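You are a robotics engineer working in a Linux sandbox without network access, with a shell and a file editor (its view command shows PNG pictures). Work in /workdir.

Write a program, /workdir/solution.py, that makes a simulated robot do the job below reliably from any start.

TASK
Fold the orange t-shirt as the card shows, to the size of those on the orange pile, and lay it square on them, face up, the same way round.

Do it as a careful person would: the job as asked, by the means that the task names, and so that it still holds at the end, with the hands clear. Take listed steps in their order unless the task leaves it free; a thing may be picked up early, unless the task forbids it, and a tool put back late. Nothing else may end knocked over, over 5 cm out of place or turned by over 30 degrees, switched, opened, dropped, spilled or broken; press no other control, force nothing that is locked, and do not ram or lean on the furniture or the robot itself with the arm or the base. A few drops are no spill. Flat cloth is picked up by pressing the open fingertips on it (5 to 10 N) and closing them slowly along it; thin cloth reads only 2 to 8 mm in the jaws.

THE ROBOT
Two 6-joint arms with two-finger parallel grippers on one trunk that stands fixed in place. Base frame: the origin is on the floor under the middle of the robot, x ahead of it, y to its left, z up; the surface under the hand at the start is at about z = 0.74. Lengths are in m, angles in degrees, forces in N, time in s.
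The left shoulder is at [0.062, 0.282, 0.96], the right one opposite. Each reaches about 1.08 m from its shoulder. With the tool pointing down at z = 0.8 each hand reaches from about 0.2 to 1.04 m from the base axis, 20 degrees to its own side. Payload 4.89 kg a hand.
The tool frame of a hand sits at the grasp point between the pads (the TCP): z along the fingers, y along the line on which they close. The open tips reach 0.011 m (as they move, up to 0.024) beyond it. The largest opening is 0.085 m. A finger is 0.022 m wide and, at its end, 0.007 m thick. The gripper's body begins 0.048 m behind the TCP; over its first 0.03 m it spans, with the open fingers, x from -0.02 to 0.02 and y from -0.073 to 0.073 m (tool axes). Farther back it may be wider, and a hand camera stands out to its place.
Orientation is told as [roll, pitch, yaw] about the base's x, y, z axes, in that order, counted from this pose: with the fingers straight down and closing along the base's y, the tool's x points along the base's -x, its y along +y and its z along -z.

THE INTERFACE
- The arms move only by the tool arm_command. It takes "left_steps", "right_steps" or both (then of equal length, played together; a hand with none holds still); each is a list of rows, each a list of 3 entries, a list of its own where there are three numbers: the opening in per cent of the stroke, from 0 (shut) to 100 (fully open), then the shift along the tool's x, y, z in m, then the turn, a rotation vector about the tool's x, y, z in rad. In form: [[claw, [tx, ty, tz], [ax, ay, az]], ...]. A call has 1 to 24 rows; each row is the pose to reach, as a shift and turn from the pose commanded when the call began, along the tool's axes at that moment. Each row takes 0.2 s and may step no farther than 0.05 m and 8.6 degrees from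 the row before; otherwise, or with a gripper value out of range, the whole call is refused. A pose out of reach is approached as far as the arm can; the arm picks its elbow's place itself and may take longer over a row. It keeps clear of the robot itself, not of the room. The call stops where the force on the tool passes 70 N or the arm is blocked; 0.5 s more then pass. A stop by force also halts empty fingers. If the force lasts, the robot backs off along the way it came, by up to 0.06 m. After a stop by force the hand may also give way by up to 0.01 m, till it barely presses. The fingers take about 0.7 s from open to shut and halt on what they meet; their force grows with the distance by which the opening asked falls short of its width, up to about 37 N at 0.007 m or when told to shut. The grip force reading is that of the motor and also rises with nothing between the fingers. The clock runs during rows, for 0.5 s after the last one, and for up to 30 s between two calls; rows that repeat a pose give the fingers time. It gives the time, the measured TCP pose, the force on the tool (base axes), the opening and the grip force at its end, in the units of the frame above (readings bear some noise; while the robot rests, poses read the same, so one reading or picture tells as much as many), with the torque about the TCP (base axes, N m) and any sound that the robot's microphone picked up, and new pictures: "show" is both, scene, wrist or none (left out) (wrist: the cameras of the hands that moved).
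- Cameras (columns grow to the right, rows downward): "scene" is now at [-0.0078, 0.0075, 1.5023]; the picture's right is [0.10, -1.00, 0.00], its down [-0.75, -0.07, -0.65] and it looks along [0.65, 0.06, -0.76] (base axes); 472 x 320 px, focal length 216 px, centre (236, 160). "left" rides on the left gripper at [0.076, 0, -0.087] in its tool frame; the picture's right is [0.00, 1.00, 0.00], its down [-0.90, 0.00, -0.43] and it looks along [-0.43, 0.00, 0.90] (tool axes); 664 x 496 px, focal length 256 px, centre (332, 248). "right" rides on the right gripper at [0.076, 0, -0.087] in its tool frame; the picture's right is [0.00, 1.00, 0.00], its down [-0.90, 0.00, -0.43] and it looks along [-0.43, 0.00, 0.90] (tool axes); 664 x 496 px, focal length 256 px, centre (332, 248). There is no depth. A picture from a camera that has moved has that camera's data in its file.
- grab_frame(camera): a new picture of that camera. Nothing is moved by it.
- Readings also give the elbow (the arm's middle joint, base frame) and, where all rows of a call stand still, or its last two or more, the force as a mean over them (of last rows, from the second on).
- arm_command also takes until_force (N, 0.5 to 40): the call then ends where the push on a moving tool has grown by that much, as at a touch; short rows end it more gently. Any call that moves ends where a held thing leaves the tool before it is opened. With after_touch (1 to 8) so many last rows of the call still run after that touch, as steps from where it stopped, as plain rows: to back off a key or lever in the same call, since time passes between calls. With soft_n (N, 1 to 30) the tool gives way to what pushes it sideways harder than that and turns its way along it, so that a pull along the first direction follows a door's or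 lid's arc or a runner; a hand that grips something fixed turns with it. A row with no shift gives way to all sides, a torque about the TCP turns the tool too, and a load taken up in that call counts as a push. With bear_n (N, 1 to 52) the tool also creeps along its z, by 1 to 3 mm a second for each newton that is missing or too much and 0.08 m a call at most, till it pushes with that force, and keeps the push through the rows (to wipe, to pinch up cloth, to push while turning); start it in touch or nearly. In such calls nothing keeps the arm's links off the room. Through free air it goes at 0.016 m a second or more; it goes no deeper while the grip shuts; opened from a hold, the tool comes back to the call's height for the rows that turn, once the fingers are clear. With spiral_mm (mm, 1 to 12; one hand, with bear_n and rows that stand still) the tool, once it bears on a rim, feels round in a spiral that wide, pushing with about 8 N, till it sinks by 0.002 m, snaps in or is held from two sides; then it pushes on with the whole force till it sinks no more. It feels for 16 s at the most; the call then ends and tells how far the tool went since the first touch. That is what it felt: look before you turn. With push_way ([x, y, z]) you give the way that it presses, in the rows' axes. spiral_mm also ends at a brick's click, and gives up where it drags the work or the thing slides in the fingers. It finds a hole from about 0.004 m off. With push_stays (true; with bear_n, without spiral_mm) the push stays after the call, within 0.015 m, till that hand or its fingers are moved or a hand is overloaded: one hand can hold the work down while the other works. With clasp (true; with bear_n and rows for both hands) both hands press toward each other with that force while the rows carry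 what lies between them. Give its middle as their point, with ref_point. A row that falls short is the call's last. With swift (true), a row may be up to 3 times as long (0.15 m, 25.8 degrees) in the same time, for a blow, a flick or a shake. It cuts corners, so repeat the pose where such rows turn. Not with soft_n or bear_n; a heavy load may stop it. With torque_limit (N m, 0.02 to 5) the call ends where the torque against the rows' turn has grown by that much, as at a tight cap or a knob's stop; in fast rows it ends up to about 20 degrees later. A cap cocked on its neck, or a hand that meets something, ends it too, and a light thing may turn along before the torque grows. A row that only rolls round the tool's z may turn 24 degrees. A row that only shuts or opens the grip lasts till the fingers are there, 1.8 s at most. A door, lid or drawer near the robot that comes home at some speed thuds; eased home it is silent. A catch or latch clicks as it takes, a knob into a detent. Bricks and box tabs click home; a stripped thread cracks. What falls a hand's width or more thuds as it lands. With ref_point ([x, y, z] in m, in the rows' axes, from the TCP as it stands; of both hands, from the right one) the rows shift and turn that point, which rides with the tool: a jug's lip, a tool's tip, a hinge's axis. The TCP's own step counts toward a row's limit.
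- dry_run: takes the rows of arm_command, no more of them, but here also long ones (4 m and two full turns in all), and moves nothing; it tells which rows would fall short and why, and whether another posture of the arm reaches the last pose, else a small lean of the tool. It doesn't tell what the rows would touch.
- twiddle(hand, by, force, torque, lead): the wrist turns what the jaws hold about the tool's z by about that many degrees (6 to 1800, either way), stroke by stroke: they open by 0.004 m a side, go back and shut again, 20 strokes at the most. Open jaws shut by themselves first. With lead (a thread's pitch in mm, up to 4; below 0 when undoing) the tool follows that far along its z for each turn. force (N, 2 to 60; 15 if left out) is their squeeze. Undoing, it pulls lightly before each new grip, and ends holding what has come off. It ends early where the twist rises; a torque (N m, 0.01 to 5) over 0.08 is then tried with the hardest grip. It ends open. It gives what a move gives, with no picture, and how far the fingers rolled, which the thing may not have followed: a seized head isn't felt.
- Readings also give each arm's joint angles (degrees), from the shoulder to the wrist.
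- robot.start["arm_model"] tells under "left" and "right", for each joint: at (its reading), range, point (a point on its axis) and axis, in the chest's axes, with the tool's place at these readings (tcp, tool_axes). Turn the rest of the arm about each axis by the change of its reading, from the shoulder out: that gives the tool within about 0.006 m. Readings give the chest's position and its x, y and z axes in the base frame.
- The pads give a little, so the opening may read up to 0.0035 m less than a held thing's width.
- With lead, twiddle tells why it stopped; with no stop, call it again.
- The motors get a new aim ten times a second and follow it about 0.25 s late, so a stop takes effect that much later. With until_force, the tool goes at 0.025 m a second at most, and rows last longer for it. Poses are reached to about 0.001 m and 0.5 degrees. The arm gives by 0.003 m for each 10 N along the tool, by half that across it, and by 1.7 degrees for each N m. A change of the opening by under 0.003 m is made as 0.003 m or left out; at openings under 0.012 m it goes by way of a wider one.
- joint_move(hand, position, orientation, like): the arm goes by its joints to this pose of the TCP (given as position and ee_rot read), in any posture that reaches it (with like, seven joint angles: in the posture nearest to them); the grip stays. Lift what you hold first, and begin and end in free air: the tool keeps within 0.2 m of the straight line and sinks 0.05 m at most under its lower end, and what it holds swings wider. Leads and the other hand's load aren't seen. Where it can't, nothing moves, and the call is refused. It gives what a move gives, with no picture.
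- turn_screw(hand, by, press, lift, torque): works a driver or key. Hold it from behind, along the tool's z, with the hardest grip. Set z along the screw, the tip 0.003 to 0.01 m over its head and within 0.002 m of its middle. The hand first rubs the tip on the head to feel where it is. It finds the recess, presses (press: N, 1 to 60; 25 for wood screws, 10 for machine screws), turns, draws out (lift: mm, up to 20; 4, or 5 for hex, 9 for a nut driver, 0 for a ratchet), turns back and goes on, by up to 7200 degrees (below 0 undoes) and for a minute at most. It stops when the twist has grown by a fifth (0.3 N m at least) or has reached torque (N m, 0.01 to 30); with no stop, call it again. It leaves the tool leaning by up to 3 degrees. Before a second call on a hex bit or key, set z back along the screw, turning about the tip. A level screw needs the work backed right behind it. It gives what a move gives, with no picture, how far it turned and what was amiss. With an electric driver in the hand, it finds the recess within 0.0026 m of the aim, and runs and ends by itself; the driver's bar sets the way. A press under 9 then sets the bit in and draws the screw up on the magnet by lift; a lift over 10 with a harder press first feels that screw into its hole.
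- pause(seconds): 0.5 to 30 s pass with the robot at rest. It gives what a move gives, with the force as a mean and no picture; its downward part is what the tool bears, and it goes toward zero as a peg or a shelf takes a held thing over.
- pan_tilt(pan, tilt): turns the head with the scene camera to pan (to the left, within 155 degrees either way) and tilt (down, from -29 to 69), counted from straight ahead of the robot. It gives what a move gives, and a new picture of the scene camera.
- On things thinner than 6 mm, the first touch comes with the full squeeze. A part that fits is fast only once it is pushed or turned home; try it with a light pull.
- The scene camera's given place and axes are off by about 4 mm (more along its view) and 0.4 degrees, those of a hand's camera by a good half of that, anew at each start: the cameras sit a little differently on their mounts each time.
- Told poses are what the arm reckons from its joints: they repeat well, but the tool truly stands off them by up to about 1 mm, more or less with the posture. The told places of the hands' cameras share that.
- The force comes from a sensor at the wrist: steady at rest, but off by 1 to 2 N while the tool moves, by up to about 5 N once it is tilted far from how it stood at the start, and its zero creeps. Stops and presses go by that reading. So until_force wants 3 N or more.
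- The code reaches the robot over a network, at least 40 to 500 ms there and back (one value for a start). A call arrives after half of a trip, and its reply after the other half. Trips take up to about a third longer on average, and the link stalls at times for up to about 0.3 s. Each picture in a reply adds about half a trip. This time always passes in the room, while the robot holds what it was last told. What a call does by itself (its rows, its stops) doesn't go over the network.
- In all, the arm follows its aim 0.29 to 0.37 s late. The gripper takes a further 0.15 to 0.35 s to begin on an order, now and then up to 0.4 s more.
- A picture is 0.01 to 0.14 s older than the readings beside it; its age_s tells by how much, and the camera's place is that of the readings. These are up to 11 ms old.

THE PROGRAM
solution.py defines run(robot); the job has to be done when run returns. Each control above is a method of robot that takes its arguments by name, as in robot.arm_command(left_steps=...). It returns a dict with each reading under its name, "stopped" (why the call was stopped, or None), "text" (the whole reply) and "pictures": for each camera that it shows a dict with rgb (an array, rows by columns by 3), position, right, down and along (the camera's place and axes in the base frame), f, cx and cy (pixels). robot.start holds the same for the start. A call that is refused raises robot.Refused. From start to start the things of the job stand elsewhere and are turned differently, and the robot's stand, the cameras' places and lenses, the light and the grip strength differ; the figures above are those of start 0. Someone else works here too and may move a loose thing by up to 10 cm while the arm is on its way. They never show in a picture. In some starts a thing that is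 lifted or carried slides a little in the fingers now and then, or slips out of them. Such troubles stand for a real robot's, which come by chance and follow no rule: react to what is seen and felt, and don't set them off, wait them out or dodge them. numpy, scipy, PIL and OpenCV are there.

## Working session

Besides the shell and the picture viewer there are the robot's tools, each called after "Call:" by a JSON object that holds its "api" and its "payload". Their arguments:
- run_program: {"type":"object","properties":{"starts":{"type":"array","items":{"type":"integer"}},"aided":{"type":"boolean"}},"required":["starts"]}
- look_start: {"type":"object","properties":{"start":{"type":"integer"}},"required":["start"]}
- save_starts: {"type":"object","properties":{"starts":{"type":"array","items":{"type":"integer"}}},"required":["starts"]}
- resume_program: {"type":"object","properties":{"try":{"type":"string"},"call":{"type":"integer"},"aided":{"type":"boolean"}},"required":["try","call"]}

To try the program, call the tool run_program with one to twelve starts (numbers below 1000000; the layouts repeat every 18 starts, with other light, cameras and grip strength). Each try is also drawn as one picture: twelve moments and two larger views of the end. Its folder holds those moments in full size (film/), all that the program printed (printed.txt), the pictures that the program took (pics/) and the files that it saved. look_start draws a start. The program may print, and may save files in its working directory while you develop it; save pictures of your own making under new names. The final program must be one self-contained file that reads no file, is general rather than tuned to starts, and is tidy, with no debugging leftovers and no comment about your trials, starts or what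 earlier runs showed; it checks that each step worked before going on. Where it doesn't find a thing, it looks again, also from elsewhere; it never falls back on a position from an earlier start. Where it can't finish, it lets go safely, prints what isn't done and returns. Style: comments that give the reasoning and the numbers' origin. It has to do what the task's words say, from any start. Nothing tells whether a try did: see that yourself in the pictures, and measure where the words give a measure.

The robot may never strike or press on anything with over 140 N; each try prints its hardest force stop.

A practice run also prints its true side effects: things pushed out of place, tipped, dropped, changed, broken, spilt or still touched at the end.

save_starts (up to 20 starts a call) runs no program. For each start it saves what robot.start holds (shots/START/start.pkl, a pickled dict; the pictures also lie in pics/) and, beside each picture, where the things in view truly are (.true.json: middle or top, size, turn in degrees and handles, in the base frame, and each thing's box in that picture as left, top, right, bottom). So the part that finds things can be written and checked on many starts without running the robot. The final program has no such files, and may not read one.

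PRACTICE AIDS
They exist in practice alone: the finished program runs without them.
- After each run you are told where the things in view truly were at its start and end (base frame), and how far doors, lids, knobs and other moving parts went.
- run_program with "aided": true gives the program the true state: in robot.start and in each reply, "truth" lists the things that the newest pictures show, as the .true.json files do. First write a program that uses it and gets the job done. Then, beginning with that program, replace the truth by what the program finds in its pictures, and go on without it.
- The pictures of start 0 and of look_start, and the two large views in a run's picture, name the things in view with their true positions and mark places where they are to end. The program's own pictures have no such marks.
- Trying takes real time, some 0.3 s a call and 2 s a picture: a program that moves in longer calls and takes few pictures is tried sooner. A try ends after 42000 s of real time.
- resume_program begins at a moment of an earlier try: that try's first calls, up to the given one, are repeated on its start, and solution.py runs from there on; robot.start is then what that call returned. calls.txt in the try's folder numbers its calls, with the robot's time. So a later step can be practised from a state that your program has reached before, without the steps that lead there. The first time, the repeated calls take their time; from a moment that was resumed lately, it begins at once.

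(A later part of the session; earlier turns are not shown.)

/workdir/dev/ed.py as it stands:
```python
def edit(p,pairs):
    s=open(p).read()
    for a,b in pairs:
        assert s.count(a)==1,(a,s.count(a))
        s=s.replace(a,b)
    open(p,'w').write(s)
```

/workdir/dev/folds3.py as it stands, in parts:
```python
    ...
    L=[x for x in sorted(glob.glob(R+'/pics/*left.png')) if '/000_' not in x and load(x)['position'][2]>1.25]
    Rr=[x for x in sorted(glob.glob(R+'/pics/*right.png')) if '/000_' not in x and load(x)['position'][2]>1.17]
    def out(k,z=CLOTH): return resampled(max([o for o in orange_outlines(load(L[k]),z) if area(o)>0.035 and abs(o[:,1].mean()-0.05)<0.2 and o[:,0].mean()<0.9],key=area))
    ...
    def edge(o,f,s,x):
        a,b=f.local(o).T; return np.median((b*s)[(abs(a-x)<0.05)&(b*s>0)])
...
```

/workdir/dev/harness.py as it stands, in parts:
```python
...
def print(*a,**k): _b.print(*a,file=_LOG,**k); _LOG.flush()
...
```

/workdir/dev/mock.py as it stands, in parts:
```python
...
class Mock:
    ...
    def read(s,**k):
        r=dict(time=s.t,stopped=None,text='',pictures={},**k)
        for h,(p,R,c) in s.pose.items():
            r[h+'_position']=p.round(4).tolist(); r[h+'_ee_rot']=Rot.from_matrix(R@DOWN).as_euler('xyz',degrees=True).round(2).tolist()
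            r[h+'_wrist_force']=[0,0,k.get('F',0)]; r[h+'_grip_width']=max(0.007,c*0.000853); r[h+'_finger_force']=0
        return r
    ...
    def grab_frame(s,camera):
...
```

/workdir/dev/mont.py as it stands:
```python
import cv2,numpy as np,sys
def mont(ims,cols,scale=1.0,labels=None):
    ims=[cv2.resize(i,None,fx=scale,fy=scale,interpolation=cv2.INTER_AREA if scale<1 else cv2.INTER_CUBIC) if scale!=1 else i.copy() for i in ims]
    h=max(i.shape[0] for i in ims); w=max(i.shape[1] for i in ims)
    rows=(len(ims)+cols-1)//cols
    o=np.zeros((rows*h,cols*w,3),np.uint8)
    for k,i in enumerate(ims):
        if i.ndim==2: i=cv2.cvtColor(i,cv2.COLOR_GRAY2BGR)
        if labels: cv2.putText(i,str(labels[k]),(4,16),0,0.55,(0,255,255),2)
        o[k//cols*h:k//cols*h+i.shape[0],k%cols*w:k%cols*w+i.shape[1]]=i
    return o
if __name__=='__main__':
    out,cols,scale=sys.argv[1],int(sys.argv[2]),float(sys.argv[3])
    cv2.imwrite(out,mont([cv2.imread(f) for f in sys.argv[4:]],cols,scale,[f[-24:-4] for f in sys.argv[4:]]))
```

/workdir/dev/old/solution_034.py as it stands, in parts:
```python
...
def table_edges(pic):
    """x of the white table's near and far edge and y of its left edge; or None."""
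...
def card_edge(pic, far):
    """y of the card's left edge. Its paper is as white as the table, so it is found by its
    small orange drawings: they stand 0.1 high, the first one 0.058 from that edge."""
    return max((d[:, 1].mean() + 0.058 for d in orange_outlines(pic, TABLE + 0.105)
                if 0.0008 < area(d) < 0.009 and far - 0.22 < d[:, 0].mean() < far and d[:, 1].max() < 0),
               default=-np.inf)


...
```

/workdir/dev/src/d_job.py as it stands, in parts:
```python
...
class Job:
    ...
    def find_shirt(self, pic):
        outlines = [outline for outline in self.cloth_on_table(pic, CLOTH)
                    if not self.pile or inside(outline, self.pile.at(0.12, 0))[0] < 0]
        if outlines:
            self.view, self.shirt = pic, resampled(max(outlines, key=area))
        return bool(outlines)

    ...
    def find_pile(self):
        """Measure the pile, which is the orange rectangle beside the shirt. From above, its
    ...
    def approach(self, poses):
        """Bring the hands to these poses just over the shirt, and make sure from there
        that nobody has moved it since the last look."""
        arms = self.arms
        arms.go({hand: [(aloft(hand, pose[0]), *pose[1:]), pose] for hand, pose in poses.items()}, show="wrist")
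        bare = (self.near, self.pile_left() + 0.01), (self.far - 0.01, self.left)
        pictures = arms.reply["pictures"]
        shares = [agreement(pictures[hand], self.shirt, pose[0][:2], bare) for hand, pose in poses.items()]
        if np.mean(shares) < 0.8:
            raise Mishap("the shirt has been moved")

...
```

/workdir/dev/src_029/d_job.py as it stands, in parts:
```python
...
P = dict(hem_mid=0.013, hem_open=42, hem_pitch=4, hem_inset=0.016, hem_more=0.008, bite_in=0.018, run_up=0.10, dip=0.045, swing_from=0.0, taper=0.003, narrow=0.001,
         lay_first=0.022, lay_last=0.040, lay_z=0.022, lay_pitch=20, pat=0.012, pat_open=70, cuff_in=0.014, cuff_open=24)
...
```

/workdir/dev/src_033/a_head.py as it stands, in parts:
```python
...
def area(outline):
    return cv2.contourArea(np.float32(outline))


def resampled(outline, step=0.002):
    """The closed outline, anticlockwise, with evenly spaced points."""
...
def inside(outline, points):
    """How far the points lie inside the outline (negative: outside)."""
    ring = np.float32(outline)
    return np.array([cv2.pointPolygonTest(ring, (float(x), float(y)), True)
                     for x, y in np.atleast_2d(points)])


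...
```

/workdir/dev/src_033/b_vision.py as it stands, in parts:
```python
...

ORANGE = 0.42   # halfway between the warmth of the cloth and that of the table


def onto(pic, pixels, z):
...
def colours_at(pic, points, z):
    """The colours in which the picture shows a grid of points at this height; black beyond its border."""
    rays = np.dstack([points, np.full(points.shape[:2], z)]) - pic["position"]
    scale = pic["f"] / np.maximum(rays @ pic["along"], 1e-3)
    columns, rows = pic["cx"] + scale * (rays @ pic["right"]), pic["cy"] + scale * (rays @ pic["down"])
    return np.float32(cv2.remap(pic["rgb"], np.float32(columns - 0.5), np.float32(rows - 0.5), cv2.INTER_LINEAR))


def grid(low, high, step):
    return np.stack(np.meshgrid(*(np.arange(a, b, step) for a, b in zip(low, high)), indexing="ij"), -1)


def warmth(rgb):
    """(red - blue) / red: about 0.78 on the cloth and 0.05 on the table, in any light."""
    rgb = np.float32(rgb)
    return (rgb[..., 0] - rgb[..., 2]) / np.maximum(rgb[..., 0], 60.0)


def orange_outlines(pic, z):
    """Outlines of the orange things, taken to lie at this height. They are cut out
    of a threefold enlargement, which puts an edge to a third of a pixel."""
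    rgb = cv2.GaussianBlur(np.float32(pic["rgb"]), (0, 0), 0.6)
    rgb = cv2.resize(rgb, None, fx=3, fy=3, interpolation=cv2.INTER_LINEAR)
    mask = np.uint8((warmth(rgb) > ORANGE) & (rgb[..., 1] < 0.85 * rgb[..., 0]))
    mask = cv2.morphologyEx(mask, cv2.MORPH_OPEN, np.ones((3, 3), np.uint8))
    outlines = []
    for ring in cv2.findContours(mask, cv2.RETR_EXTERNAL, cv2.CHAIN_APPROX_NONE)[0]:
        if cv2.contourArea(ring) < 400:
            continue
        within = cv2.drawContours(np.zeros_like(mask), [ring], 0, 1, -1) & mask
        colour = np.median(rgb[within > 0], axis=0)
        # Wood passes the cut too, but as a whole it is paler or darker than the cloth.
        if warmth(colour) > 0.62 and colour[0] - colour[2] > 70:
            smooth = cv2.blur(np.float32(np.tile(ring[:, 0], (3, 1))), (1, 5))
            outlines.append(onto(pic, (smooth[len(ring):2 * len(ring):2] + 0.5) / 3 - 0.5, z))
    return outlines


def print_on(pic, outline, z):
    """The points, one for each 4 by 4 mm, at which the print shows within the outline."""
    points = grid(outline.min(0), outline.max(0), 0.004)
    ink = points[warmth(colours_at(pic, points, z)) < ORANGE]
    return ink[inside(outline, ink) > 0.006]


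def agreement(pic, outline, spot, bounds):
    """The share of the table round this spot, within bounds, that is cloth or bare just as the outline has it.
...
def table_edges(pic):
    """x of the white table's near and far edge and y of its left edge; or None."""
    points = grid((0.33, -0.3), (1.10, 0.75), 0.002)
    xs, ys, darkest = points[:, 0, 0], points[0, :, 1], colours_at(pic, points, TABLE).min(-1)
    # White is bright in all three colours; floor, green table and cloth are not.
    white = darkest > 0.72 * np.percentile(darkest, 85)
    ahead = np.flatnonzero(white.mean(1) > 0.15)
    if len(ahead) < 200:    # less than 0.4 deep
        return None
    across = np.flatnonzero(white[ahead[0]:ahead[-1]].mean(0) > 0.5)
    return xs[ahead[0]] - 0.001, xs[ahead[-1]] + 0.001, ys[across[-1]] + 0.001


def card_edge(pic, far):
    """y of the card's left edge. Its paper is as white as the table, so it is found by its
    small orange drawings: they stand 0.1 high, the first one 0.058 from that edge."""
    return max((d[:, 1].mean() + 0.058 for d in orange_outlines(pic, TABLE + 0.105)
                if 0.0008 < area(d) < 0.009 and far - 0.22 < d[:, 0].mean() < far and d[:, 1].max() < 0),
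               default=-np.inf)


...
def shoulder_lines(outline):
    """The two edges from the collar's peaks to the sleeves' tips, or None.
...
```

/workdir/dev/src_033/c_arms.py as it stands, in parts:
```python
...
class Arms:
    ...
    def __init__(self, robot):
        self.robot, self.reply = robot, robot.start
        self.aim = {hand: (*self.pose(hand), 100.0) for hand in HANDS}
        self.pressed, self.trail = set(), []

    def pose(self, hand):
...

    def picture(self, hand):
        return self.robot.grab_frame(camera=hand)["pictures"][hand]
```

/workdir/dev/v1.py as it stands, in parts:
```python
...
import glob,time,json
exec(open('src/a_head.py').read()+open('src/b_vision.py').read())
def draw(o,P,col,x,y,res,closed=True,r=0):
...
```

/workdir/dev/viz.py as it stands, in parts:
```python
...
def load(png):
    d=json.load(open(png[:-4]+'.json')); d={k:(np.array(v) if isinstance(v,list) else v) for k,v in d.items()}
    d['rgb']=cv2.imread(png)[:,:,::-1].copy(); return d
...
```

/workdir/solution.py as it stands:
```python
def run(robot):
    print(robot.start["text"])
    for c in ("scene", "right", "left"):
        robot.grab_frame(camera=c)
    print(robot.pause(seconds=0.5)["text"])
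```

```bash
cd /workdir/dev; cp old/solution_034.py ../solution.py; cat > t14.py <<'EOF'
import glob,sys,numpy as np
from viz import load
exec(''.join(open(f).read() for f in sorted(glob.glob('src/*.py'))))
np.set_printoptions(precision=3,suppress=True,linewidth=200)
for R in sorted(glob.glob('/workdir/runs/034_*')):
    for x in sorted(glob.glob(R+'/pics/00[24]_left.png')):
        p=load(x); e=table_edges(p)
        print(R[-3:],x[-12:],np.array(e) if e else None,'card %.3f'%card_edge(p,e[1]) if e else '')
import cv2
R='/workdir/runs/034_start368'
cv2.imwrite('out/a.png',np.hstack([cv2.imread(R+'/pics/002_left.png'),cv2.imread(R+'/pics/004_left.png')]))
EOF
python t14.py; ls /workdir/runs | tail -4
```

```text
360 002_left.png [0.431 0.995 0.499] card -0.178
360 004_left.png [0.429 0.991 0.407] card -inf
361 002_left.png [0.429 0.993 0.351] card -0.328
361 004_left.png [0.427 0.993 0.257] card -inf
362 002_left.png [0.427 0.991 0.343] card -0.351
362 004_left.png None 
363 002_left.png [0.425 0.989 0.397] card -0.311
363 004_left.png None 
364 002_left.png [0.429 0.995 0.403] card -0.245
364 004_left.png [0.531 0.997 0.497] card -inf
365 002_left.png [0.431 0.991 0.395] card -0.303
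365 004_left.png None 
366 002_left.png [0.435 0.993 0.399] card -0.229
366 004_left.png [0.437 1.035 0.337] card -inf
367 002_left.png [0.427 0.991 0.301] card -0.327
367 004_left.png [0.429 0.991 0.209] card -inf
368 002_left.png [0.431 1.083 0.397] card -inf
368 004_left.png [0.429 1.091 0.397] card -inf
369 002_left.png [0.429 0.993 0.497] card -0.091
369 004_left.png [0.433 1.035 0.431] card -inf
371 002_left.png [0.431 0.993 0.395] card -0.283
371 004_left.png None 
376 002_left.png [0.431 0.991 0.399] card -0.239
376 004_left.png [0.435 1.015 0.301] card -inf
034_start371
034_start376
035_start368
036_start368
```

View /workdir/dev/out/a.png

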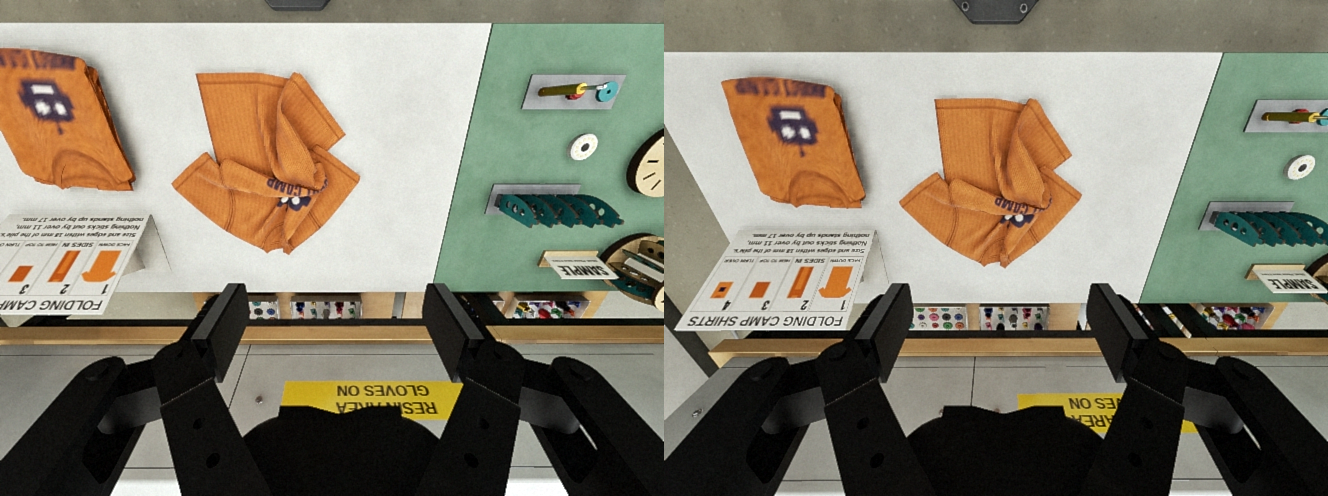

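```bash
cd /workdir/dev; python - <<'EOF'
from ed import edit
edit('src/b_vision.py',[
('''    white = darkest > 0.72 * np.percentile(darkest, 85)
    ahead = np.flatnonzero(white.mean(1) > 0.15)
    if len(ahead) < 200:    # less than 0.4 deep
        return None
    across = np.flatnonzero(white[ahead[0]:ahead[-1]].mean(0) > 0.5)
    return xs[ahead[0]] - 0.001, xs[ahead[-1]] + 0.001, ys[across[-1]] + 0.001
''','''    white = np.uint8(darkest > 0.72 * np.percentile(darkest, 85))
    # Small white things on the shelves behind the table are left out: all under 0.022 across.
    white = cv2.morphologyEx(white, cv2.MORPH_OPEN, np.ones((11, 11), np.uint8))
    # Each lane ahead that is white for 0.2 or more has a say, so the few that cross the card are outvoted.
    lanes = white[:, white.sum(0) > 100]
    if lanes.shape[1] < 100:
        return None
    near, far = int(np.median(lanes.argmax(0))), len(xs) - 1 - int(np.median(lanes[::-1].argmax(0)))
    across = np.flatnonzero(white[near:far].mean(0) > 0.5)
    if xs[far] - xs[near] < 0.4 or far == len(xs) - 1 or not len(across):
        return None
    return xs[near] - 0.001, xs[far] + 0.001, ys[across[-1]] + 0.001
''')])
EOF
cat > t15.py <<'EOF'
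import glob,sys,numpy as np,collections,pickle
from viz import load
ns={}; exec(''.join(open(f).read() for f in sorted(glob.glob('src_033/*.py'))),ns); old=ns['table_edges']
exec(''.join(open(f).read() for f in sorted(glob.glob('src/*.py'))))
np.set_printoptions(precision=3,suppress=True,linewidth=200)
first={}
for x in sorted(glob.glob('/workdir/runs/*/pics/00[23]_left.png')):
    p=load(x); n=int(x.split('_start')[1].split('/')[0])
    if p['position'][2]>1.25 and abs(p['position'][1]-0.13)<0.03: first[n]=x
print(len(first),'start numbers'); pickle.dump(first,open('out/first.pkl','wb'))
rng=np.random.default_rng(0)
def alter(p):
    q=dict(p); r=np.float32(p['rgb'])/255
    r=(r**rng.uniform(0.75,1.3))*rng.uniform(0.75,1.25)*rng.uniform(0.93,1.07,3)
    r=cv2.GaussianBlur(r,(0,0),rng.uniform(0.1,1.0))+rng.normal(0,rng.uniform(0,0.02),r.shape)
    q['rgb']=np.uint8(np.clip(r,0,1)*255); return q
res=collections.defaultdict(list); bad=collections.Counter()
for n,x in sorted(first.items()):
    p=load(x); e=np.array(table_edges(p)); o=np.array(old(p)); res[n%18].append(e)
    if abs(e-o).max()>0.005: print(n,e,o)
    for k in range(8):
        q=alter(p)
        for name,f in (('old',old),('new',table_edges)):
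            a=f(q)
            if a is None: bad[name+' none']+=1
            elif abs(np.array(a)-e).max()>0.012:
                bad[name+' off']+=1
                if name=='new': print('  altered',n,np.array(a),e)
        c0,c1=card_edge(p,e[1]),card_edge(q,e[1])
        if not abs(c0-c1)<0.02: bad['card']+=1; print('  card',n,c0,c1)
print(bad,len(first)*8)
for k,v in sorted(res.items()): print(k,len(v),np.min(v,0),np.max(v,0))
EOF
timeout 560 python t15.py
```

```text
78 start numbers
  card 4 -0.2502189835286749 -0.10243668729116001
  card 6 -0.23617167299306047 -0.09473591579044335
  card 12 -0.2452844388410268 -0.08517611471582068
  card 41 -0.3052203679003699 -0.10094641205080501
  altered 41 [0.431 0.993 0.721] [0.431 0.993 0.393]
  card 42 -0.23905357377310232 -0.09740244083872421
  card 42 -0.23905357377310232 -0.09771687823748915
  card 42 -0.23905357377310232 -0.09565411319679643
  card 61 -0.33751839840254605 -0.13462142776988797
  card 62 -0.2958030221051206 -0.10340907709556729
  card 64 -0.311445382994913 -0.11509791284700147
  card 64 -0.311445382994913 -0.11634320033267198
  card 64 -0.311445382994913 -0.11189666011937024
  card 69 -0.2592992282178089 -0.0937693232776955
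  card 70 -0.2457521340431193 -0.09857641756277782
  card 79 -0.3288123014651517 -0.13117811420574715
  card 115 -0.3252614381015577 -0.12487052239317484
  card 217 -0.32187748925890375 -0.12383686135302124
  card 232 -0.25294583531425796 -0.10626287810668611
  card 232 -0.25294583531425796 -0.1055393025971205
  card 363 -0.31054495388940556 -0.09967581068610118
368 [0.431 0.989 0.397] [0.431 1.083 0.397]
Counter({'card': 20, 'old off': 5, 'new off': 1}) 624
0 5 [0.429 0.989 0.495] [0.435 0.995 0.501]
1 7 [0.429 0.991 0.345] [0.435 0.995 0.351]
2 4 [0.427 0.991 0.343] [0.433 0.997 0.349]
3 4 [0.425 0.987 0.393] [0.437 0.997 0.403]
4 5 [0.429 0.991 0.395] [0.431 0.995 0.403]
5 5 [0.431 0.991 0.393] [0.433 0.995 0.397]
6 5 [0.431 0.993 0.395] [0.437 0.997 0.401]
7 8 [0.423 0.989 0.295] [0.435 0.999 0.301]
8 4 [0.431 0.989 0.393] [0.433 0.997 0.397]
9 4 [0.427 0.991 0.495] [0.431 0.993 0.499]
10 4 [0.427 0.991 0.343] [0.435 0.997 0.353]
11 4 [0.429 0.989 0.393] [0.431 0.995 0.399]
12 3 [0.429 0.991 0.445] [0.433 0.995 0.449]
13 3 [0.429 0.989 0.395] [0.437 0.997 0.397]
14 3 [0.427 0.989 0.345] [0.435 0.997 0.351]
15 3 [0.427 0.991 0.397] [0.433 0.993 0.399]
16 4 [0.427 0.989 0.395] [0.435 0.995 0.397]
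17 3 [0.431 0.991 0.493] [0.433 0.995 0.495]
```

```bash
cd /workdir/dev; cat > t16.py <<'EOF'
import glob,sys,numpy as np,collections,pickle
from viz import load
exec(''.join(open(f).read() for f in sorted(glob.glob('src/*.py'))))
np.set_printoptions(precision=3,suppress=True,linewidth=200)
first=pickle.load(open('out/first.pkl','rb'))
src=open('t15.py').read(); rng=np.random.default_rng(0); exec(src[src.index('def alter'):src.index('res=coll')])
def cands(p,far):
    return [(d.mean(0),area(d),np.ptp(d,axis=0)) for d in orange_outlines(p,TABLE+0.105) if 0.0008 < area(d) < 0.009 and far - 0.22 < d[:, 0].mean() < far and d[:, 1].max() < 0]
A=[];tiles=[]
for n,x in sorted(first.items()):
    p=load(x); e=table_edges(p); c=max(cands(p,e[1]),key=lambda c:c[0][1]); A.append([e[1]-c[0][0],c[1]*1000,*c[2]])
    if n in (42,64,232):
        for k in range(12):
            q=alter(p); d=max(cands(q,e[1]),key=lambda c:c[0][1])
            if abs(d[0][1]-c[0][1])>0.02:
                print(n,c,d); im=q['rgb'].copy(); r=np.r_[d[0],TABLE+0.105]-q['position']; s=q['f']/(r@q['along'])
                cv2.circle(im,(int(q['cx']+s*(r@q['right'])),int(q['cy']+s*(r@q['down']))),22,(0,0,255),2); tiles.append(im[130:400,:400,::-1]); break
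print(np.min(A,0),np.max(A,0)); cv2.imwrite('out/a.png',np.hstack(tiles))
EOF
timeout 560 python t16.py
```

```text
42 (array([ 0.846, -0.297]), 0.003747751223706519, array([0.079, 0.099])) (array([ 0.932, -0.156]), 0.0015702525904082165, array([0.053, 0.06 ]))
64 (array([ 0.875, -0.369]), 0.003969784564942458, array([0.082, 0.108])) (array([ 0.936, -0.179]), 0.0013766579992440242, array([0.066, 0.052]))
232 (array([ 0.881, -0.311]), 0.0039016125975885885, array([0.084, 0.1  ])) (array([ 0.931, -0.164]), 0.0012194933615878867, array([0.042, 0.047]))
[0.093 3.325 0.075 0.08 ] [0.151 4.462 0.089 0.114]
```

View /workdir/dev/out/a.png

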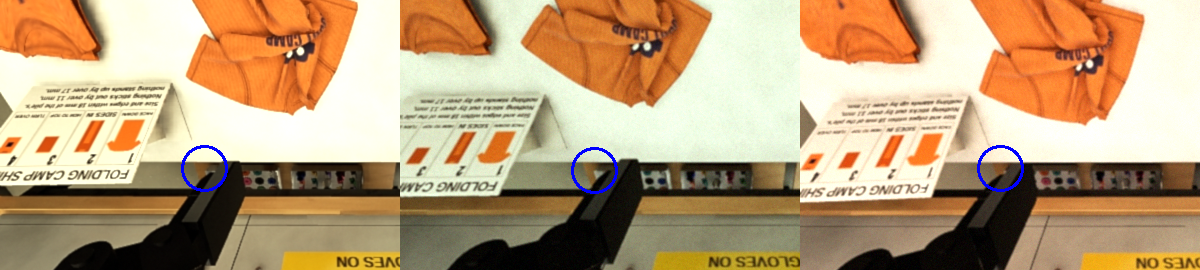

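```bash
cd /workdir/dev; python - <<'EOF'
from ed import edit
edit('src/b_vision.py',[
('''    """y of the card's left edge. Its paper is as white as the table, so it is found by its
    small orange drawings: they stand 0.1 high, the first one 0.058 from that edge."""
''','''    """y of the card's left edge. Its paper is as white as the table, so it is found by its first
    orange drawing, which stands 0.1 high and 0.058 from that edge and seems to cover 0.004 m2."""
'''),
('0.0008 < area(d) < 0.009 and far - 0.22 < d[:, 0].mean() < far and','0.0022 < area(d) < 0.009 and far - 0.22 < d[:, 0].mean() < far - 0.07 and')])
EOF
cat > t17.py <<'EOF'
import glob,sys,numpy as np,collections,pickle
from multiprocessing import Pool
from viz import load
exec(''.join(open(f).read() for f in sorted(glob.glob('src/*.py'))))
np.set_printoptions(precision=3,suppress=True,linewidth=200)
first=pickle.load(open('out/first.pkl','rb'))
src=open('t15.py').read(); exec(src[src.index('def alter'):src.index('res=coll')])
class A:
    def __init__(s,p): s.p=p
    def picture(s,h): return s.p
class J(Job):
    def __init__(s): s.pile=None
    def overview(s,*a,**k): pass
def see(p,r):
    j=J(); j.near,j.far,j.left=table_edges(p); j.card=card_edge(p,j.far)
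    if not j.find_shirt(p): return 'no shirt'
    L=shoulder_lines(j.shirt)
    if L is None: return 'no lines'
    ink=len(print_on(j.view,j.shirt,CLOTH))*0.004**2/area(j.shirt)
    j.arms=A(r)
    try: j.find_pile()
    except Trouble: return 'no pile'
    return np.r_[j.card,L[0][-17],L[1][-17],j.pile.at(j.length/2,0),j.length,j.width,j.pile.angle/500,ink]
def one(item):
    global rng
    n,x=item; rng=np.random.default_rng(n); out=[]
    rs=[y for y in sorted(glob.glob(x.rsplit('/',1)[0]+'/00[2-6]_right.png')) if load(y)['position'][2]>1.15]
    if not rs: return []
    p,r=load(x),load(rs[0]); a=see(p,r)
    if isinstance(a,str): return [(n,'REAL',a)]
    for k in range(6):
        b=see(alter(p),alter(r))
        out.append((n,a,b))
    return out
import os
with Pool(os.cpu_count()) as P: R=sum(P.map(one,sorted(first.items())),[])
D=[]
for n,a,b in R:
    if isinstance(b,str): print(n,a if isinstance(a,str) else '',b)
    else:
        D.append(np.r_[abs(a-b)[:-1],a[-1],b[-1]])
        if abs(a-b)[:-1].max()>0.008: print(n,a-b)
D=np.array(D); print(len(R),'max',D.max(0),'min ink',D[:,-2:].min(0)*1000)
EOF
nproc; timeout 570 python t17.py
```

```text
2
5  no lines
65  no shirt
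71  no shirt
71  no shirt
79  no shirt
92  no shirt
151 [ 0.     0.001  0.002  0.001 -0.001  0.    -0.003 -0.005 -0.009 -0.     0.001]
223  no shirt
225  no lines
363  no shirt
369 [-0.     0.001  0.004 -0.    -0.001  0.002  0.003 -0.007 -0.009 -0.     0.001]
468 max [0.001 0.002 0.004 0.003 0.004 0.002 0.003 0.007 0.009 0.002 0.035 0.032] min ink [10.792  5.706]
```

```bash
cd /workdir/dev; python meas.py '034_*' 2>&1 | grep -v 368 | cut -c1-200; cat fin.py | head -30
```

```text
034_start360 pack 0.252 x 0.214  widths 0.209 0.214 0.214 0.213 0.211 0.210 | far 0.117 near -0.132 left 0.111 right -0.109 | ink -0.049 0.003
034_start361 pack 0.252 x 0.212  widths 0.207 0.209 0.211 0.212 0.210 0.209 | far 0.125 near -0.121 left 0.113 right -0.117 | ink -0.038 -0.000
034_start362 pack 0.253 x 0.219  widths 0.213 0.217 0.218 0.217 0.214 0.212 | far 0.120 near -0.130 left 0.120 right -0.109 | ink -0.053 0.015
034_start363 pack 0.254 x 0.204  widths 0.192 0.196 0.200 0.203 0.202 0.204 | far 0.116 near -0.125 left 0.100 right -0.112 | ink -0.054 -0.009
034_start364 pack 0.253 x 0.210  widths 0.200 0.207 0.209 0.208 0.205 0.206 | far 0.120 near -0.124 left 0.119 right -0.112 | ink -0.025 0.005
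034_start365 pack 0.251 x 0.206  widths 0.203 0.201 0.202 0.203 0.204 0.206 | far 0.109 near -0.136 left 0.121 right -0.098 | ink -0.057 0.012
034_start366 pack 0.242 x 0.210  widths 0.202 0.204 0.207 0.209 0.209 0.210 | far 0.121 near -0.133 left 0.114 right -0.112 | ink -0.046 -0.004
034_start367 pack 0.257 x 0.214  widths 0.207 0.208 0.209 0.210 0.212 0.214 | far 0.120 near -0.131 left 0.118 right -0.105 | ink -0.037 0.008
034_start369 pack 0.255 x 0.214  widths 0.206 0.211 0.213 0.214 0.213 0.211 | far 0.119 near -0.124 left 0.106 right -0.121 | ink -0.048 -0.009
034_start371 pack 0.250 x 0.208  widths 0.199 0.200 0.202 0.202 0.206 0.208 | far 0.113 near -0.130 left 0.113 right -0.103 | ink -0.055 0.008
034_start376 pack 0.252 x 0.215  widths 0.207 0.209 0.213 0.212 0.211 0.215 | far 0.117 near -0.129 left 0.110 right -0.117 | ink -0.041 -0.003
"""fin.py run_glob [cols] [scale]: last right picture, rectified round the pile, with the pile's true box"""
import sys,glob,cv2,json,re,numpy as np
from viz import load,ortho
from mont import mont
from mock import things,rect
ims=[];lab=[]
for R in sorted(glob.glob('/workdir/runs/%s'%sys.argv[1]),key=lambda s:(s.split('_start')[0],int(s.split('start')[-1]))):
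    f=sorted(glob.glob(R+'/pics/*.png'))[-1]
    if 'right' not in f: continue
    n=int(R.split('start')[-1]); t=things(n%18)['folded orange t-shirttop']; c=t['centre']
    x=(c[0]-0.18,c[0]+0.19); y=(c[1]-0.17,c[1]+0.17)
    o=ortho(load(f),z=0.795,x=x,y=y,res=0.0008,grid=False)
    b=rect(c,t['yaw']+90,0.244,0.215); cv2.polylines(o,[np.int32(np.c_[(y[1]-b[:,1])/0.0008,(x[1]-b[:,0])/0.0008])],True,(255,120,0),1,cv2.LINE_AA)
    ims.append(o); lab.append(R.split('/')[-1].replace('_start',':'))
cv2.imwrite('/workdir/dev/out/a.png',mont(ims,int(sys.argv[2]) if len(sys.argv)>2 else 4,float(sys.argv[3]) if len(sys.argv)>3 else 0.9,lab))
```

```bash
cd /workdir/dev; cat > t18.py <<'EOF'
import glob,sys,numpy as np,collections,pickle
from viz import load
exec(''.join(open(f).read() for f in sorted(glob.glob('src/*.py'))))
np.set_printoptions(precision=3,suppress=True,linewidth=200)
first=pickle.load(open('out/first.pkl','rb'))
W=[]
for n,x in sorted(first.items()):
    row=[]
    for y in [x]+[y for y in sorted(glob.glob(x.rsplit('/',1)[0]+'/00[2-6]_right.png')) if load(y)['position'][2]>1.15][:1]:
        p=load(y); o=max([o for o in orange_outlines(p,CLOTH) if o[:,0].min()<0.9 and o[:,1].min()<0.3],key=area)
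        g=grid(o.min(0),o.max(0),0.006); c=colours_at(p,g,CLOTH).reshape(-1,3)[inside(o,g.reshape(-1,2))>0.005]; c=np.median(c[warmth(c)>ORANGE],0)
        t=np.median(colours_at(p,grid((0.44,-0.3),(0.47,-0.1),0.005),TABLE).reshape(-1,3),0)
        row+=[warmth(c),c[0]-c[2],c[1]/c[0],warmth(t),t.max()]
    if len(row)==10: W.append(row)
W=np.array(W); print(np.percentile(W,[0,5,50,95,100],axis=0)); print(W.std(0))
EOF
timeout 500 python t18.py; python fin.py '034_*' 4 0.9
```

```text
[[  0.643 111.      0.497  -0.139 165.      0.669 105.      0.474  -0.037 137.   ]
 [  0.696 116.      0.505   0.014 170.425   0.692 114.55    0.503   0.024 164.   ]
 [  0.754 136.5     0.544   0.114 207.      0.738 133.      0.556   0.104 198.5  ]
 [  0.785 159.15    0.611   0.182 236.15    0.784 155.725   0.621   0.22  226.45 ]
 [  0.797 167.      0.681   0.743 244.      0.799 169.      0.634   0.349 238.   ]]
[ 0.028 13.33   0.035  0.091 19.912  0.03  13.224  0.036  0.061 19.76 ]
```

View /workdir/dev/out/a.png

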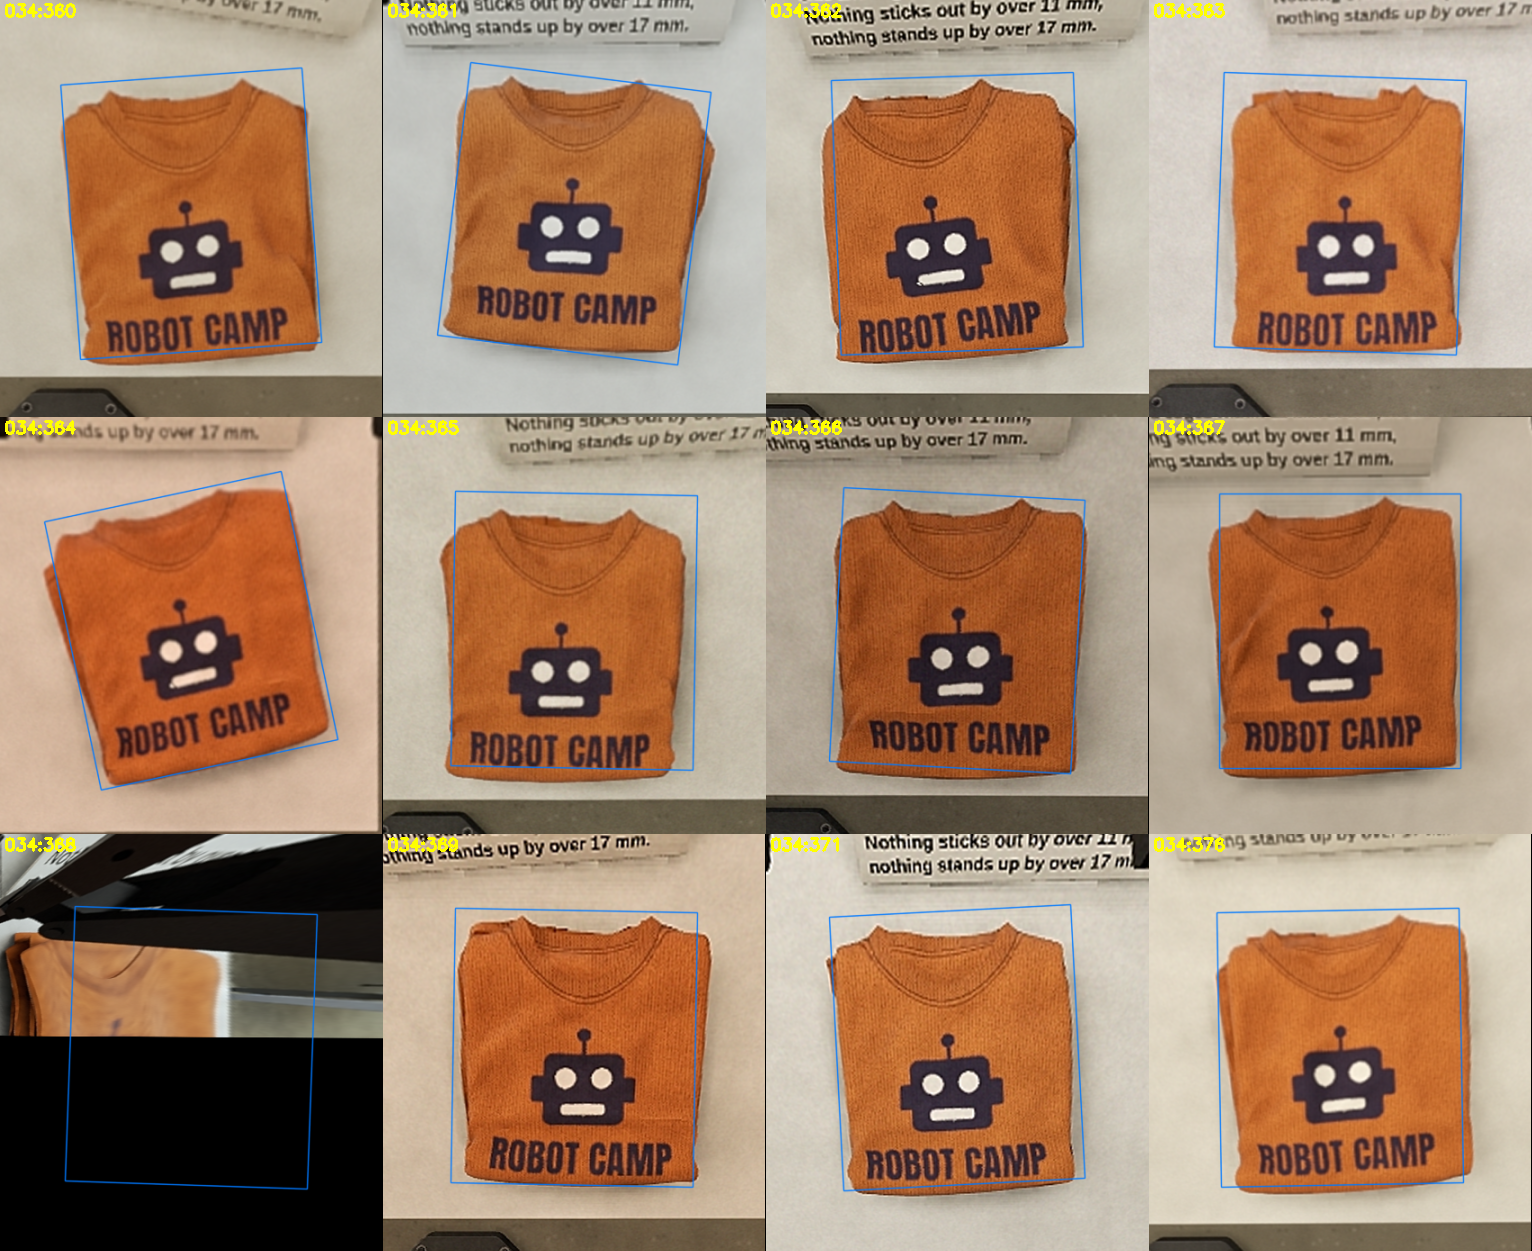

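```bash
cd /workdir/dev; cat > t19.py <<'EOF'
import glob,sys,numpy as np,collections,pickle
from viz import load
exec(''.join(open(f).read() for f in sorted(glob.glob('src/*.py'))))
np.set_printoptions(precision=3,suppress=True,linewidth=200)
first=pickle.load(open('out/first.pkl','rb'))
def gains(p):
    rgb=np.float32(p['rgb']); d=rgb.min(-1); return 215/np.median(rgb[d>=np.percentile(d,85)],axis=0)
W=[];G=[];WOOD=[]
for n,x in sorted(first.items()):
    for y in [x]+[y for y in sorted(glob.glob(x.rsplit('/',1)[0]+'/00[2-6]_right.png')) if load(y)['position'][2]>1.15][:1]:
        p=load(y); o=max([o for o in orange_outlines(p,CLOTH) if o[:,0].min()<0.9 and o[:,1].min()<0.3],key=area)
        k=gains(p); G.append([k[0],k[1]/k[0],k[2]/k[0]]); q=dict(p,rgb=np.float32(p['rgb']*k))
        g=grid(o.min(0),o.max(0),0.006); m=inside(o,g.reshape(-1,2))>0.005; c=colours_at(q,g,CLOTH).reshape(-1,3)[m]; c=np.median(c[warmth(c)>0.35],0)
        t=colours_at(q,grid((0.44,-0.3),(0.9,0.2),0.01),TABLE).reshape(-1,3); t=t[(t.min(1)>110)]; 
        W.append([warmth(c),c[0]-c[2],c[0],c[1]/c[0],*np.percentile(warmth(t),[5,50,95])])
        if y==x:
            w=q['rgb'][328:334,250:400].reshape(-1,3); w=np.median(w,0); WOOD.append([warmth(w),w[0]-w[2],w[1]/w[0]])
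for A in (W,G,WOOD): print(np.percentile(A,[0,5,50,95,100],axis=0))
EOF
timeout 500 python t19.py
```

```text
[[  0.653 125.193 171.049   0.527  -0.057  -0.021   0.013]
 [  0.679 131.105 181.79    0.536  -0.022  -0.005   0.026]
 [  0.717 136.285 190.318   0.567  -0.01    0.002   0.069]
 [  0.747 139.878 196.644   0.617  -0.003   0.014   0.114]
 [  0.759 140.917 200.986   0.636   0.002   0.018   0.144]]
[[0.853 0.905 0.882]
 [0.901 0.988 1.011]
 [1.041 1.035 1.111]
 [1.225 1.088 1.213]
 [1.287 1.158 1.325]]
[[ 0.46  67.513  0.711]
 [ 0.493 70.83   0.726]
 [ 0.525 77.091  0.757]
 [ 0.558 84.768  0.781]
 [ 0.566 87.     0.813]]
```

```bash
cd /workdir/dev; cp -r src src_034b; python - <<'EOF'
from ed import edit
edit('src/b_vision.py',[
('''ORANGE = 0.42   # halfway between the warmth of the cloth and that of the table

''','''ORANGE = 0.36   # halfway between the warmth of the cloth and that of the table


def white_gains(pic):
    """Factors for red, green and blue that undo a camera's colour cast and brightness.
    Seen from above, the table is the brightest seventh of a picture; it is set to 215."""
    darkest = pic["rgb"].min(-1)
    return np.float32(215 / np.median(pic["rgb"][darkest >= np.percentile(darkest, 85)], axis=0))

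'''),
('about 0.78 on the cloth and 0.05 on the table, in any light.','about 0.72 on the cloth, 0.52 on wood and 0 on the table, in light or shade.'),
('< 0.85 * rgb[..., 0]','< 0.88 * rgb[..., 0]'),
('warmth(colour) > 0.62','warmth(colour) > 0.59'),
])
edit('src/c_arms.py',[
('''        self.pressed, self.trail = set(), []
''','''        self.pressed, self.trail, self.gains = set(), [], {}
'''),
('''    def picture(self, hand):
        return self.robot.grab_frame(camera=hand)["pictures"][hand]
''','''    def picture(self, hand, pic=None):
        """A new picture, or this one, in true colours. A camera's first one has to show the table."""
        pic = pic or self.robot.grab_frame(camera=hand)["pictures"][hand]
        gains = self.gains.setdefault(hand, white_gains(pic))
        return {**pic, "rgb": pic["rgb"] * gains}
''')])
edit('src/d_job.py',[
('''        pictures = arms.reply["pictures"]
''','''        pictures = {hand: arms.picture(hand, arms.reply["pictures"][hand]) for hand in poses}
''')])
EOF
cat > t20.py <<'EOF'
import glob,sys,numpy as np,collections,pickle,os
from multiprocessing import Pool
from viz import load
O={}; exec(''.join(open(f).read() for f in sorted(glob.glob('src_034b/*.py'))),O)
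exec(''.join(open(f).read() for f in sorted(glob.glob('src/*.py'))))
np.set_printoptions(precision=4,suppress=True,linewidth=200)
def one(R):
    out=[]; g={}; shirt=None
    for x in sorted(glob.glob(R+'/pics/*.png')):
        if '/000_' in x or 'scene' in x: continue
        p=load(x); h='left' if 'left' in x[-9:] else 'right'
        if h not in g and p['position'][2]<1.15: continue
        g.setdefault(h,white_gains(p)); q=dict(p,rgb=p['rgb']*g[h])
        if p['position'][2]>1.15:
            keep=lambda L:[o for o in L if area(o)>0.035 and o[:,0].min()<0.94 and o[:,1].min()<0.3]
            a,b=keep(O['orange_outlines'](p,CLOTH)),keep(orange_outlines(q,CLOTH))
            if len(a)!=len(b): out.append(('count',x,len(a),len(b))); continue
            for u in a:
                v=min(b,key=lambda o:np.linalg.norm(o.mean(0)-u.mean(0))); d=inside(u,resampled(v,0.01))
                if h=='left' and abs(u[:,1].mean()-0.05)<0.2:
                    shirt=resampled(v); out.append(('ink',x,len(O['print_on'](p,u,CLOTH))*16e-6/area(u),len(print_on(q,v,CLOTH))*16e-6/area(v)))
                if h=='right' or abs(u[:,1].mean()-0.05)<0.2: out.append(('edge',x,d.mean(),abs(d).max()))
        elif shirt is not None and p['position'][2]<0.93:
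            spot=(np.array(p['position'])+0.087*np.array([0,0,-1]))[:2]; bare=(0.43,-0.15),(0.98,0.3)
            try: out.append(('agree',x,O['agreement'](p,shirt,spot,bare),agreement(q,shirt,spot,bare)))
            except Exception as e: pass
    return out
with Pool(2) as P: R=sum(P.map(one,sorted(glob.glob('/workdir/runs/034_*')+glob.glob('/workdir/runs/030_*'))),[])
for k in ('count','edge','ink','agree'):
    A=np.array([r[2:] for r in R if r[0]==k],float); print(k,len(A))
    if len(A): print(np.nanpercentile(A,[0,5,50,95,100],axis=0).T)
print([r for r in R if r[0]=='count']); print(sorted(round(r[3],4) for r in R if r[0]=='ink' and 0.0005<r[3]<0.014))
print([(r[1][-28:],round(r[2],2),round(r[3],2)) for r in R if r[0]=='agree' and r[2]-r[3]>0.02])
print([(r[1][-28:],round(r[3],3)) for r in R if r[0]=='edge' and r[3]>0.005])
EOF
timeout 570 python t20.py 2>&1 | grep -v -i warn
```

```text
count 7
[[1.  1.  1.  2.  2. ]
 [0.  0.3 2.  2.  2. ]]
edge 387
[[-0.0029 -0.0005  0.0001  0.0006  0.0014]
 [ 0.0001  0.0003  0.0007  0.0117  0.0325]]
ink 160
[[0.     0.     0.     0.0168 0.0228]
 [0.     0.     0.     0.0161 0.0188]]
agree 323
[[0.063  0.9677 1.     1.     1.    ]
 [0.0654 0.9653 1.     1.     1.    ]]
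[('count', '/workdir/runs/030_start216/pics/100_right.png', 1, 2), ('count', '/workdir/runs/030_start223/pics/099_right.png', 1, 0), ('count', '/workdir/runs/030_start229/pics/019_left.png', 1, 2), ('count', '/workdir/runs/030_start229/pics/036_left.png', 1, 2), ('count', '/workdir/runs/030_start229/pics/090_left.png', 1, 2), ('count', '/workdir/runs/034_start361/pics/097_right.png', 2, 1), ('count', '/workdir/runs/034_start363/pics/109_right.png', 2, 1)]
[0.0128, 0.0131, 0.0136, 0.0139, 0.0139]
[]
[('_start217/pics/035_right.png', np.float64(0.007)), ('_start217/pics/050_right.png', np.float64(0.006)), ('_start220/pics/003_right.png', np.float64(0.008)), ('_start220/pics/034_right.png', np.float64(0.006)), ('_start220/pics/090_right.png', np.float64(0.007)), ('_start220/pics/102_right.png', np.float64(0.01)), ('_start225/pics/100_right.png', np.float64(0.016)), ('_start226/pics/037_right.png', np.float64(0.011)), ('_start226/pics/053_right.png', np.float64(0.012)), ('_start226/pics/092_right.png', np.float64(0.013)), ('_start226/pics/103_right.png', np.float64(0.012)), ('_start226/pics/103_right.png', np.float64(0.008)), ('_start230/pics/089_right.png', np.float64(0.007)), ('_start230/pics/100_right.png', np.float64(0.01)), ('_start230/pics/100_right.png', np.float64(0.007)), ('_start231/pics/051_right.png', np.float64(0.01)), ('_start231/pics/100_right.png', np.float64(0.018)), ('_start232/pics/105_right.png', np.float64(0.017)), ('_start233/pics/003_right.png', np.float64(0.014)), ('_start233/pics/049_right.png', np.float64(0.015)), ('_start233/pics/099_right.png', np.float64(0.027)), ('_start233/pics/099_right.png', np.float64(0.01)), ('_start360/pics/099_right.png', np.float64(0.026)), ('_start361/pics/003_right.png', np.float64(0.012)), ('_start361/pics/034_right.png',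 np.float64(0.011)), ('_start361/pics/048_right.png', np.float64(0.01)), ('_start362/pics/101_right.png', np.float64(0.033)), ('_start363/pics/097_right.png', np.float64(0.006)), ('_start364/pics/101_right.png', np.float64(0.016)), ('_start365/pics/100_right.png', np.float64(0.025)), ('_start366/pics/050_right.png', np.float64(0.008)), ('_start366/pics/100_right.png', np.float64(0.015)), ('_start367/pics/100_right.png', np.float64(0.018)), ('_start368/pics/005_right.png', np.float64(0.013)), ('_start369/pics/003_right.png', np.float64(0.011)), ('_start369/pics/102_right.png', np.float64(0.022)), ('_start371/pics/100_right.png', np.float64(0.005)), ('_start376/pics/036_right.png', np.float64(0.012)), ('_start376/pics/051_right.png', np.float64(0.012)), ('_start376/pics/102_right.png', np.float64(0.011))]
```

```bash
cd /workdir/dev; sed -i 's/^def see(p,r):/def see(p,r):\n    p,r=(dict(x,rgb=x["rgb"]*white_gains(x)) for x in (p,r))/' t17.py; timeout 570 python t17.py
```

```text
71  no shirt
223  no shirt
363  no lines
468 max [0.001 0.002 0.005 0.003 0.003 0.    0.001 0.002 0.002 0.002 0.022 0.027] min ink [12.47   8.918]
```

```bash
cd /workdir/dev; cat > t21.py <<'EOF'
exec(open('t20.py').read().split('def one')[0])
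tiles=[]
for n in ('030_start223/pics/099','034_start361/pics/097','034_start363/pics/109','034_start362/pics/101','030_start233/pics/003','030_start216/pics/100'):
    x='/workdir/runs/%s_right.png'%n; p=load(x); f=load([y for y in sorted(glob.glob(x.rsplit('/',1)[0]+'/*right.png')) if '/000_' not in y][0])
    q=dict(p,rgb=p['rgb']*white_gains(f)); im=np.uint8(np.clip(q['rgb'],0,255))[...,::-1].copy()
    for L,c in ((O['orange_outlines'](p,CLOTH),(255,0,0)),(orange_outlines(q,CLOTH),(0,200,0))):
        for o in L:
            r=np.c_[o,np.full(len(o),CLOTH)]-p['position']; s=p['f']/(r@p['along'])
            cv2.polylines(im,[np.int32(np.c_[p['cx']+s*(r@p['right']),p['cy']+s*(r@p['down'])])],True,c,1)
    cv2.putText(im,n,(5,15),0,0.5,(0,0,255)); tiles.append(im[:420])
cv2.imwrite('out/a.png',np.vstack([np.hstack(tiles[:3]),np.hstack(tiles[3:])]))
EOF
python t21.py
```

```text
(no output)
```

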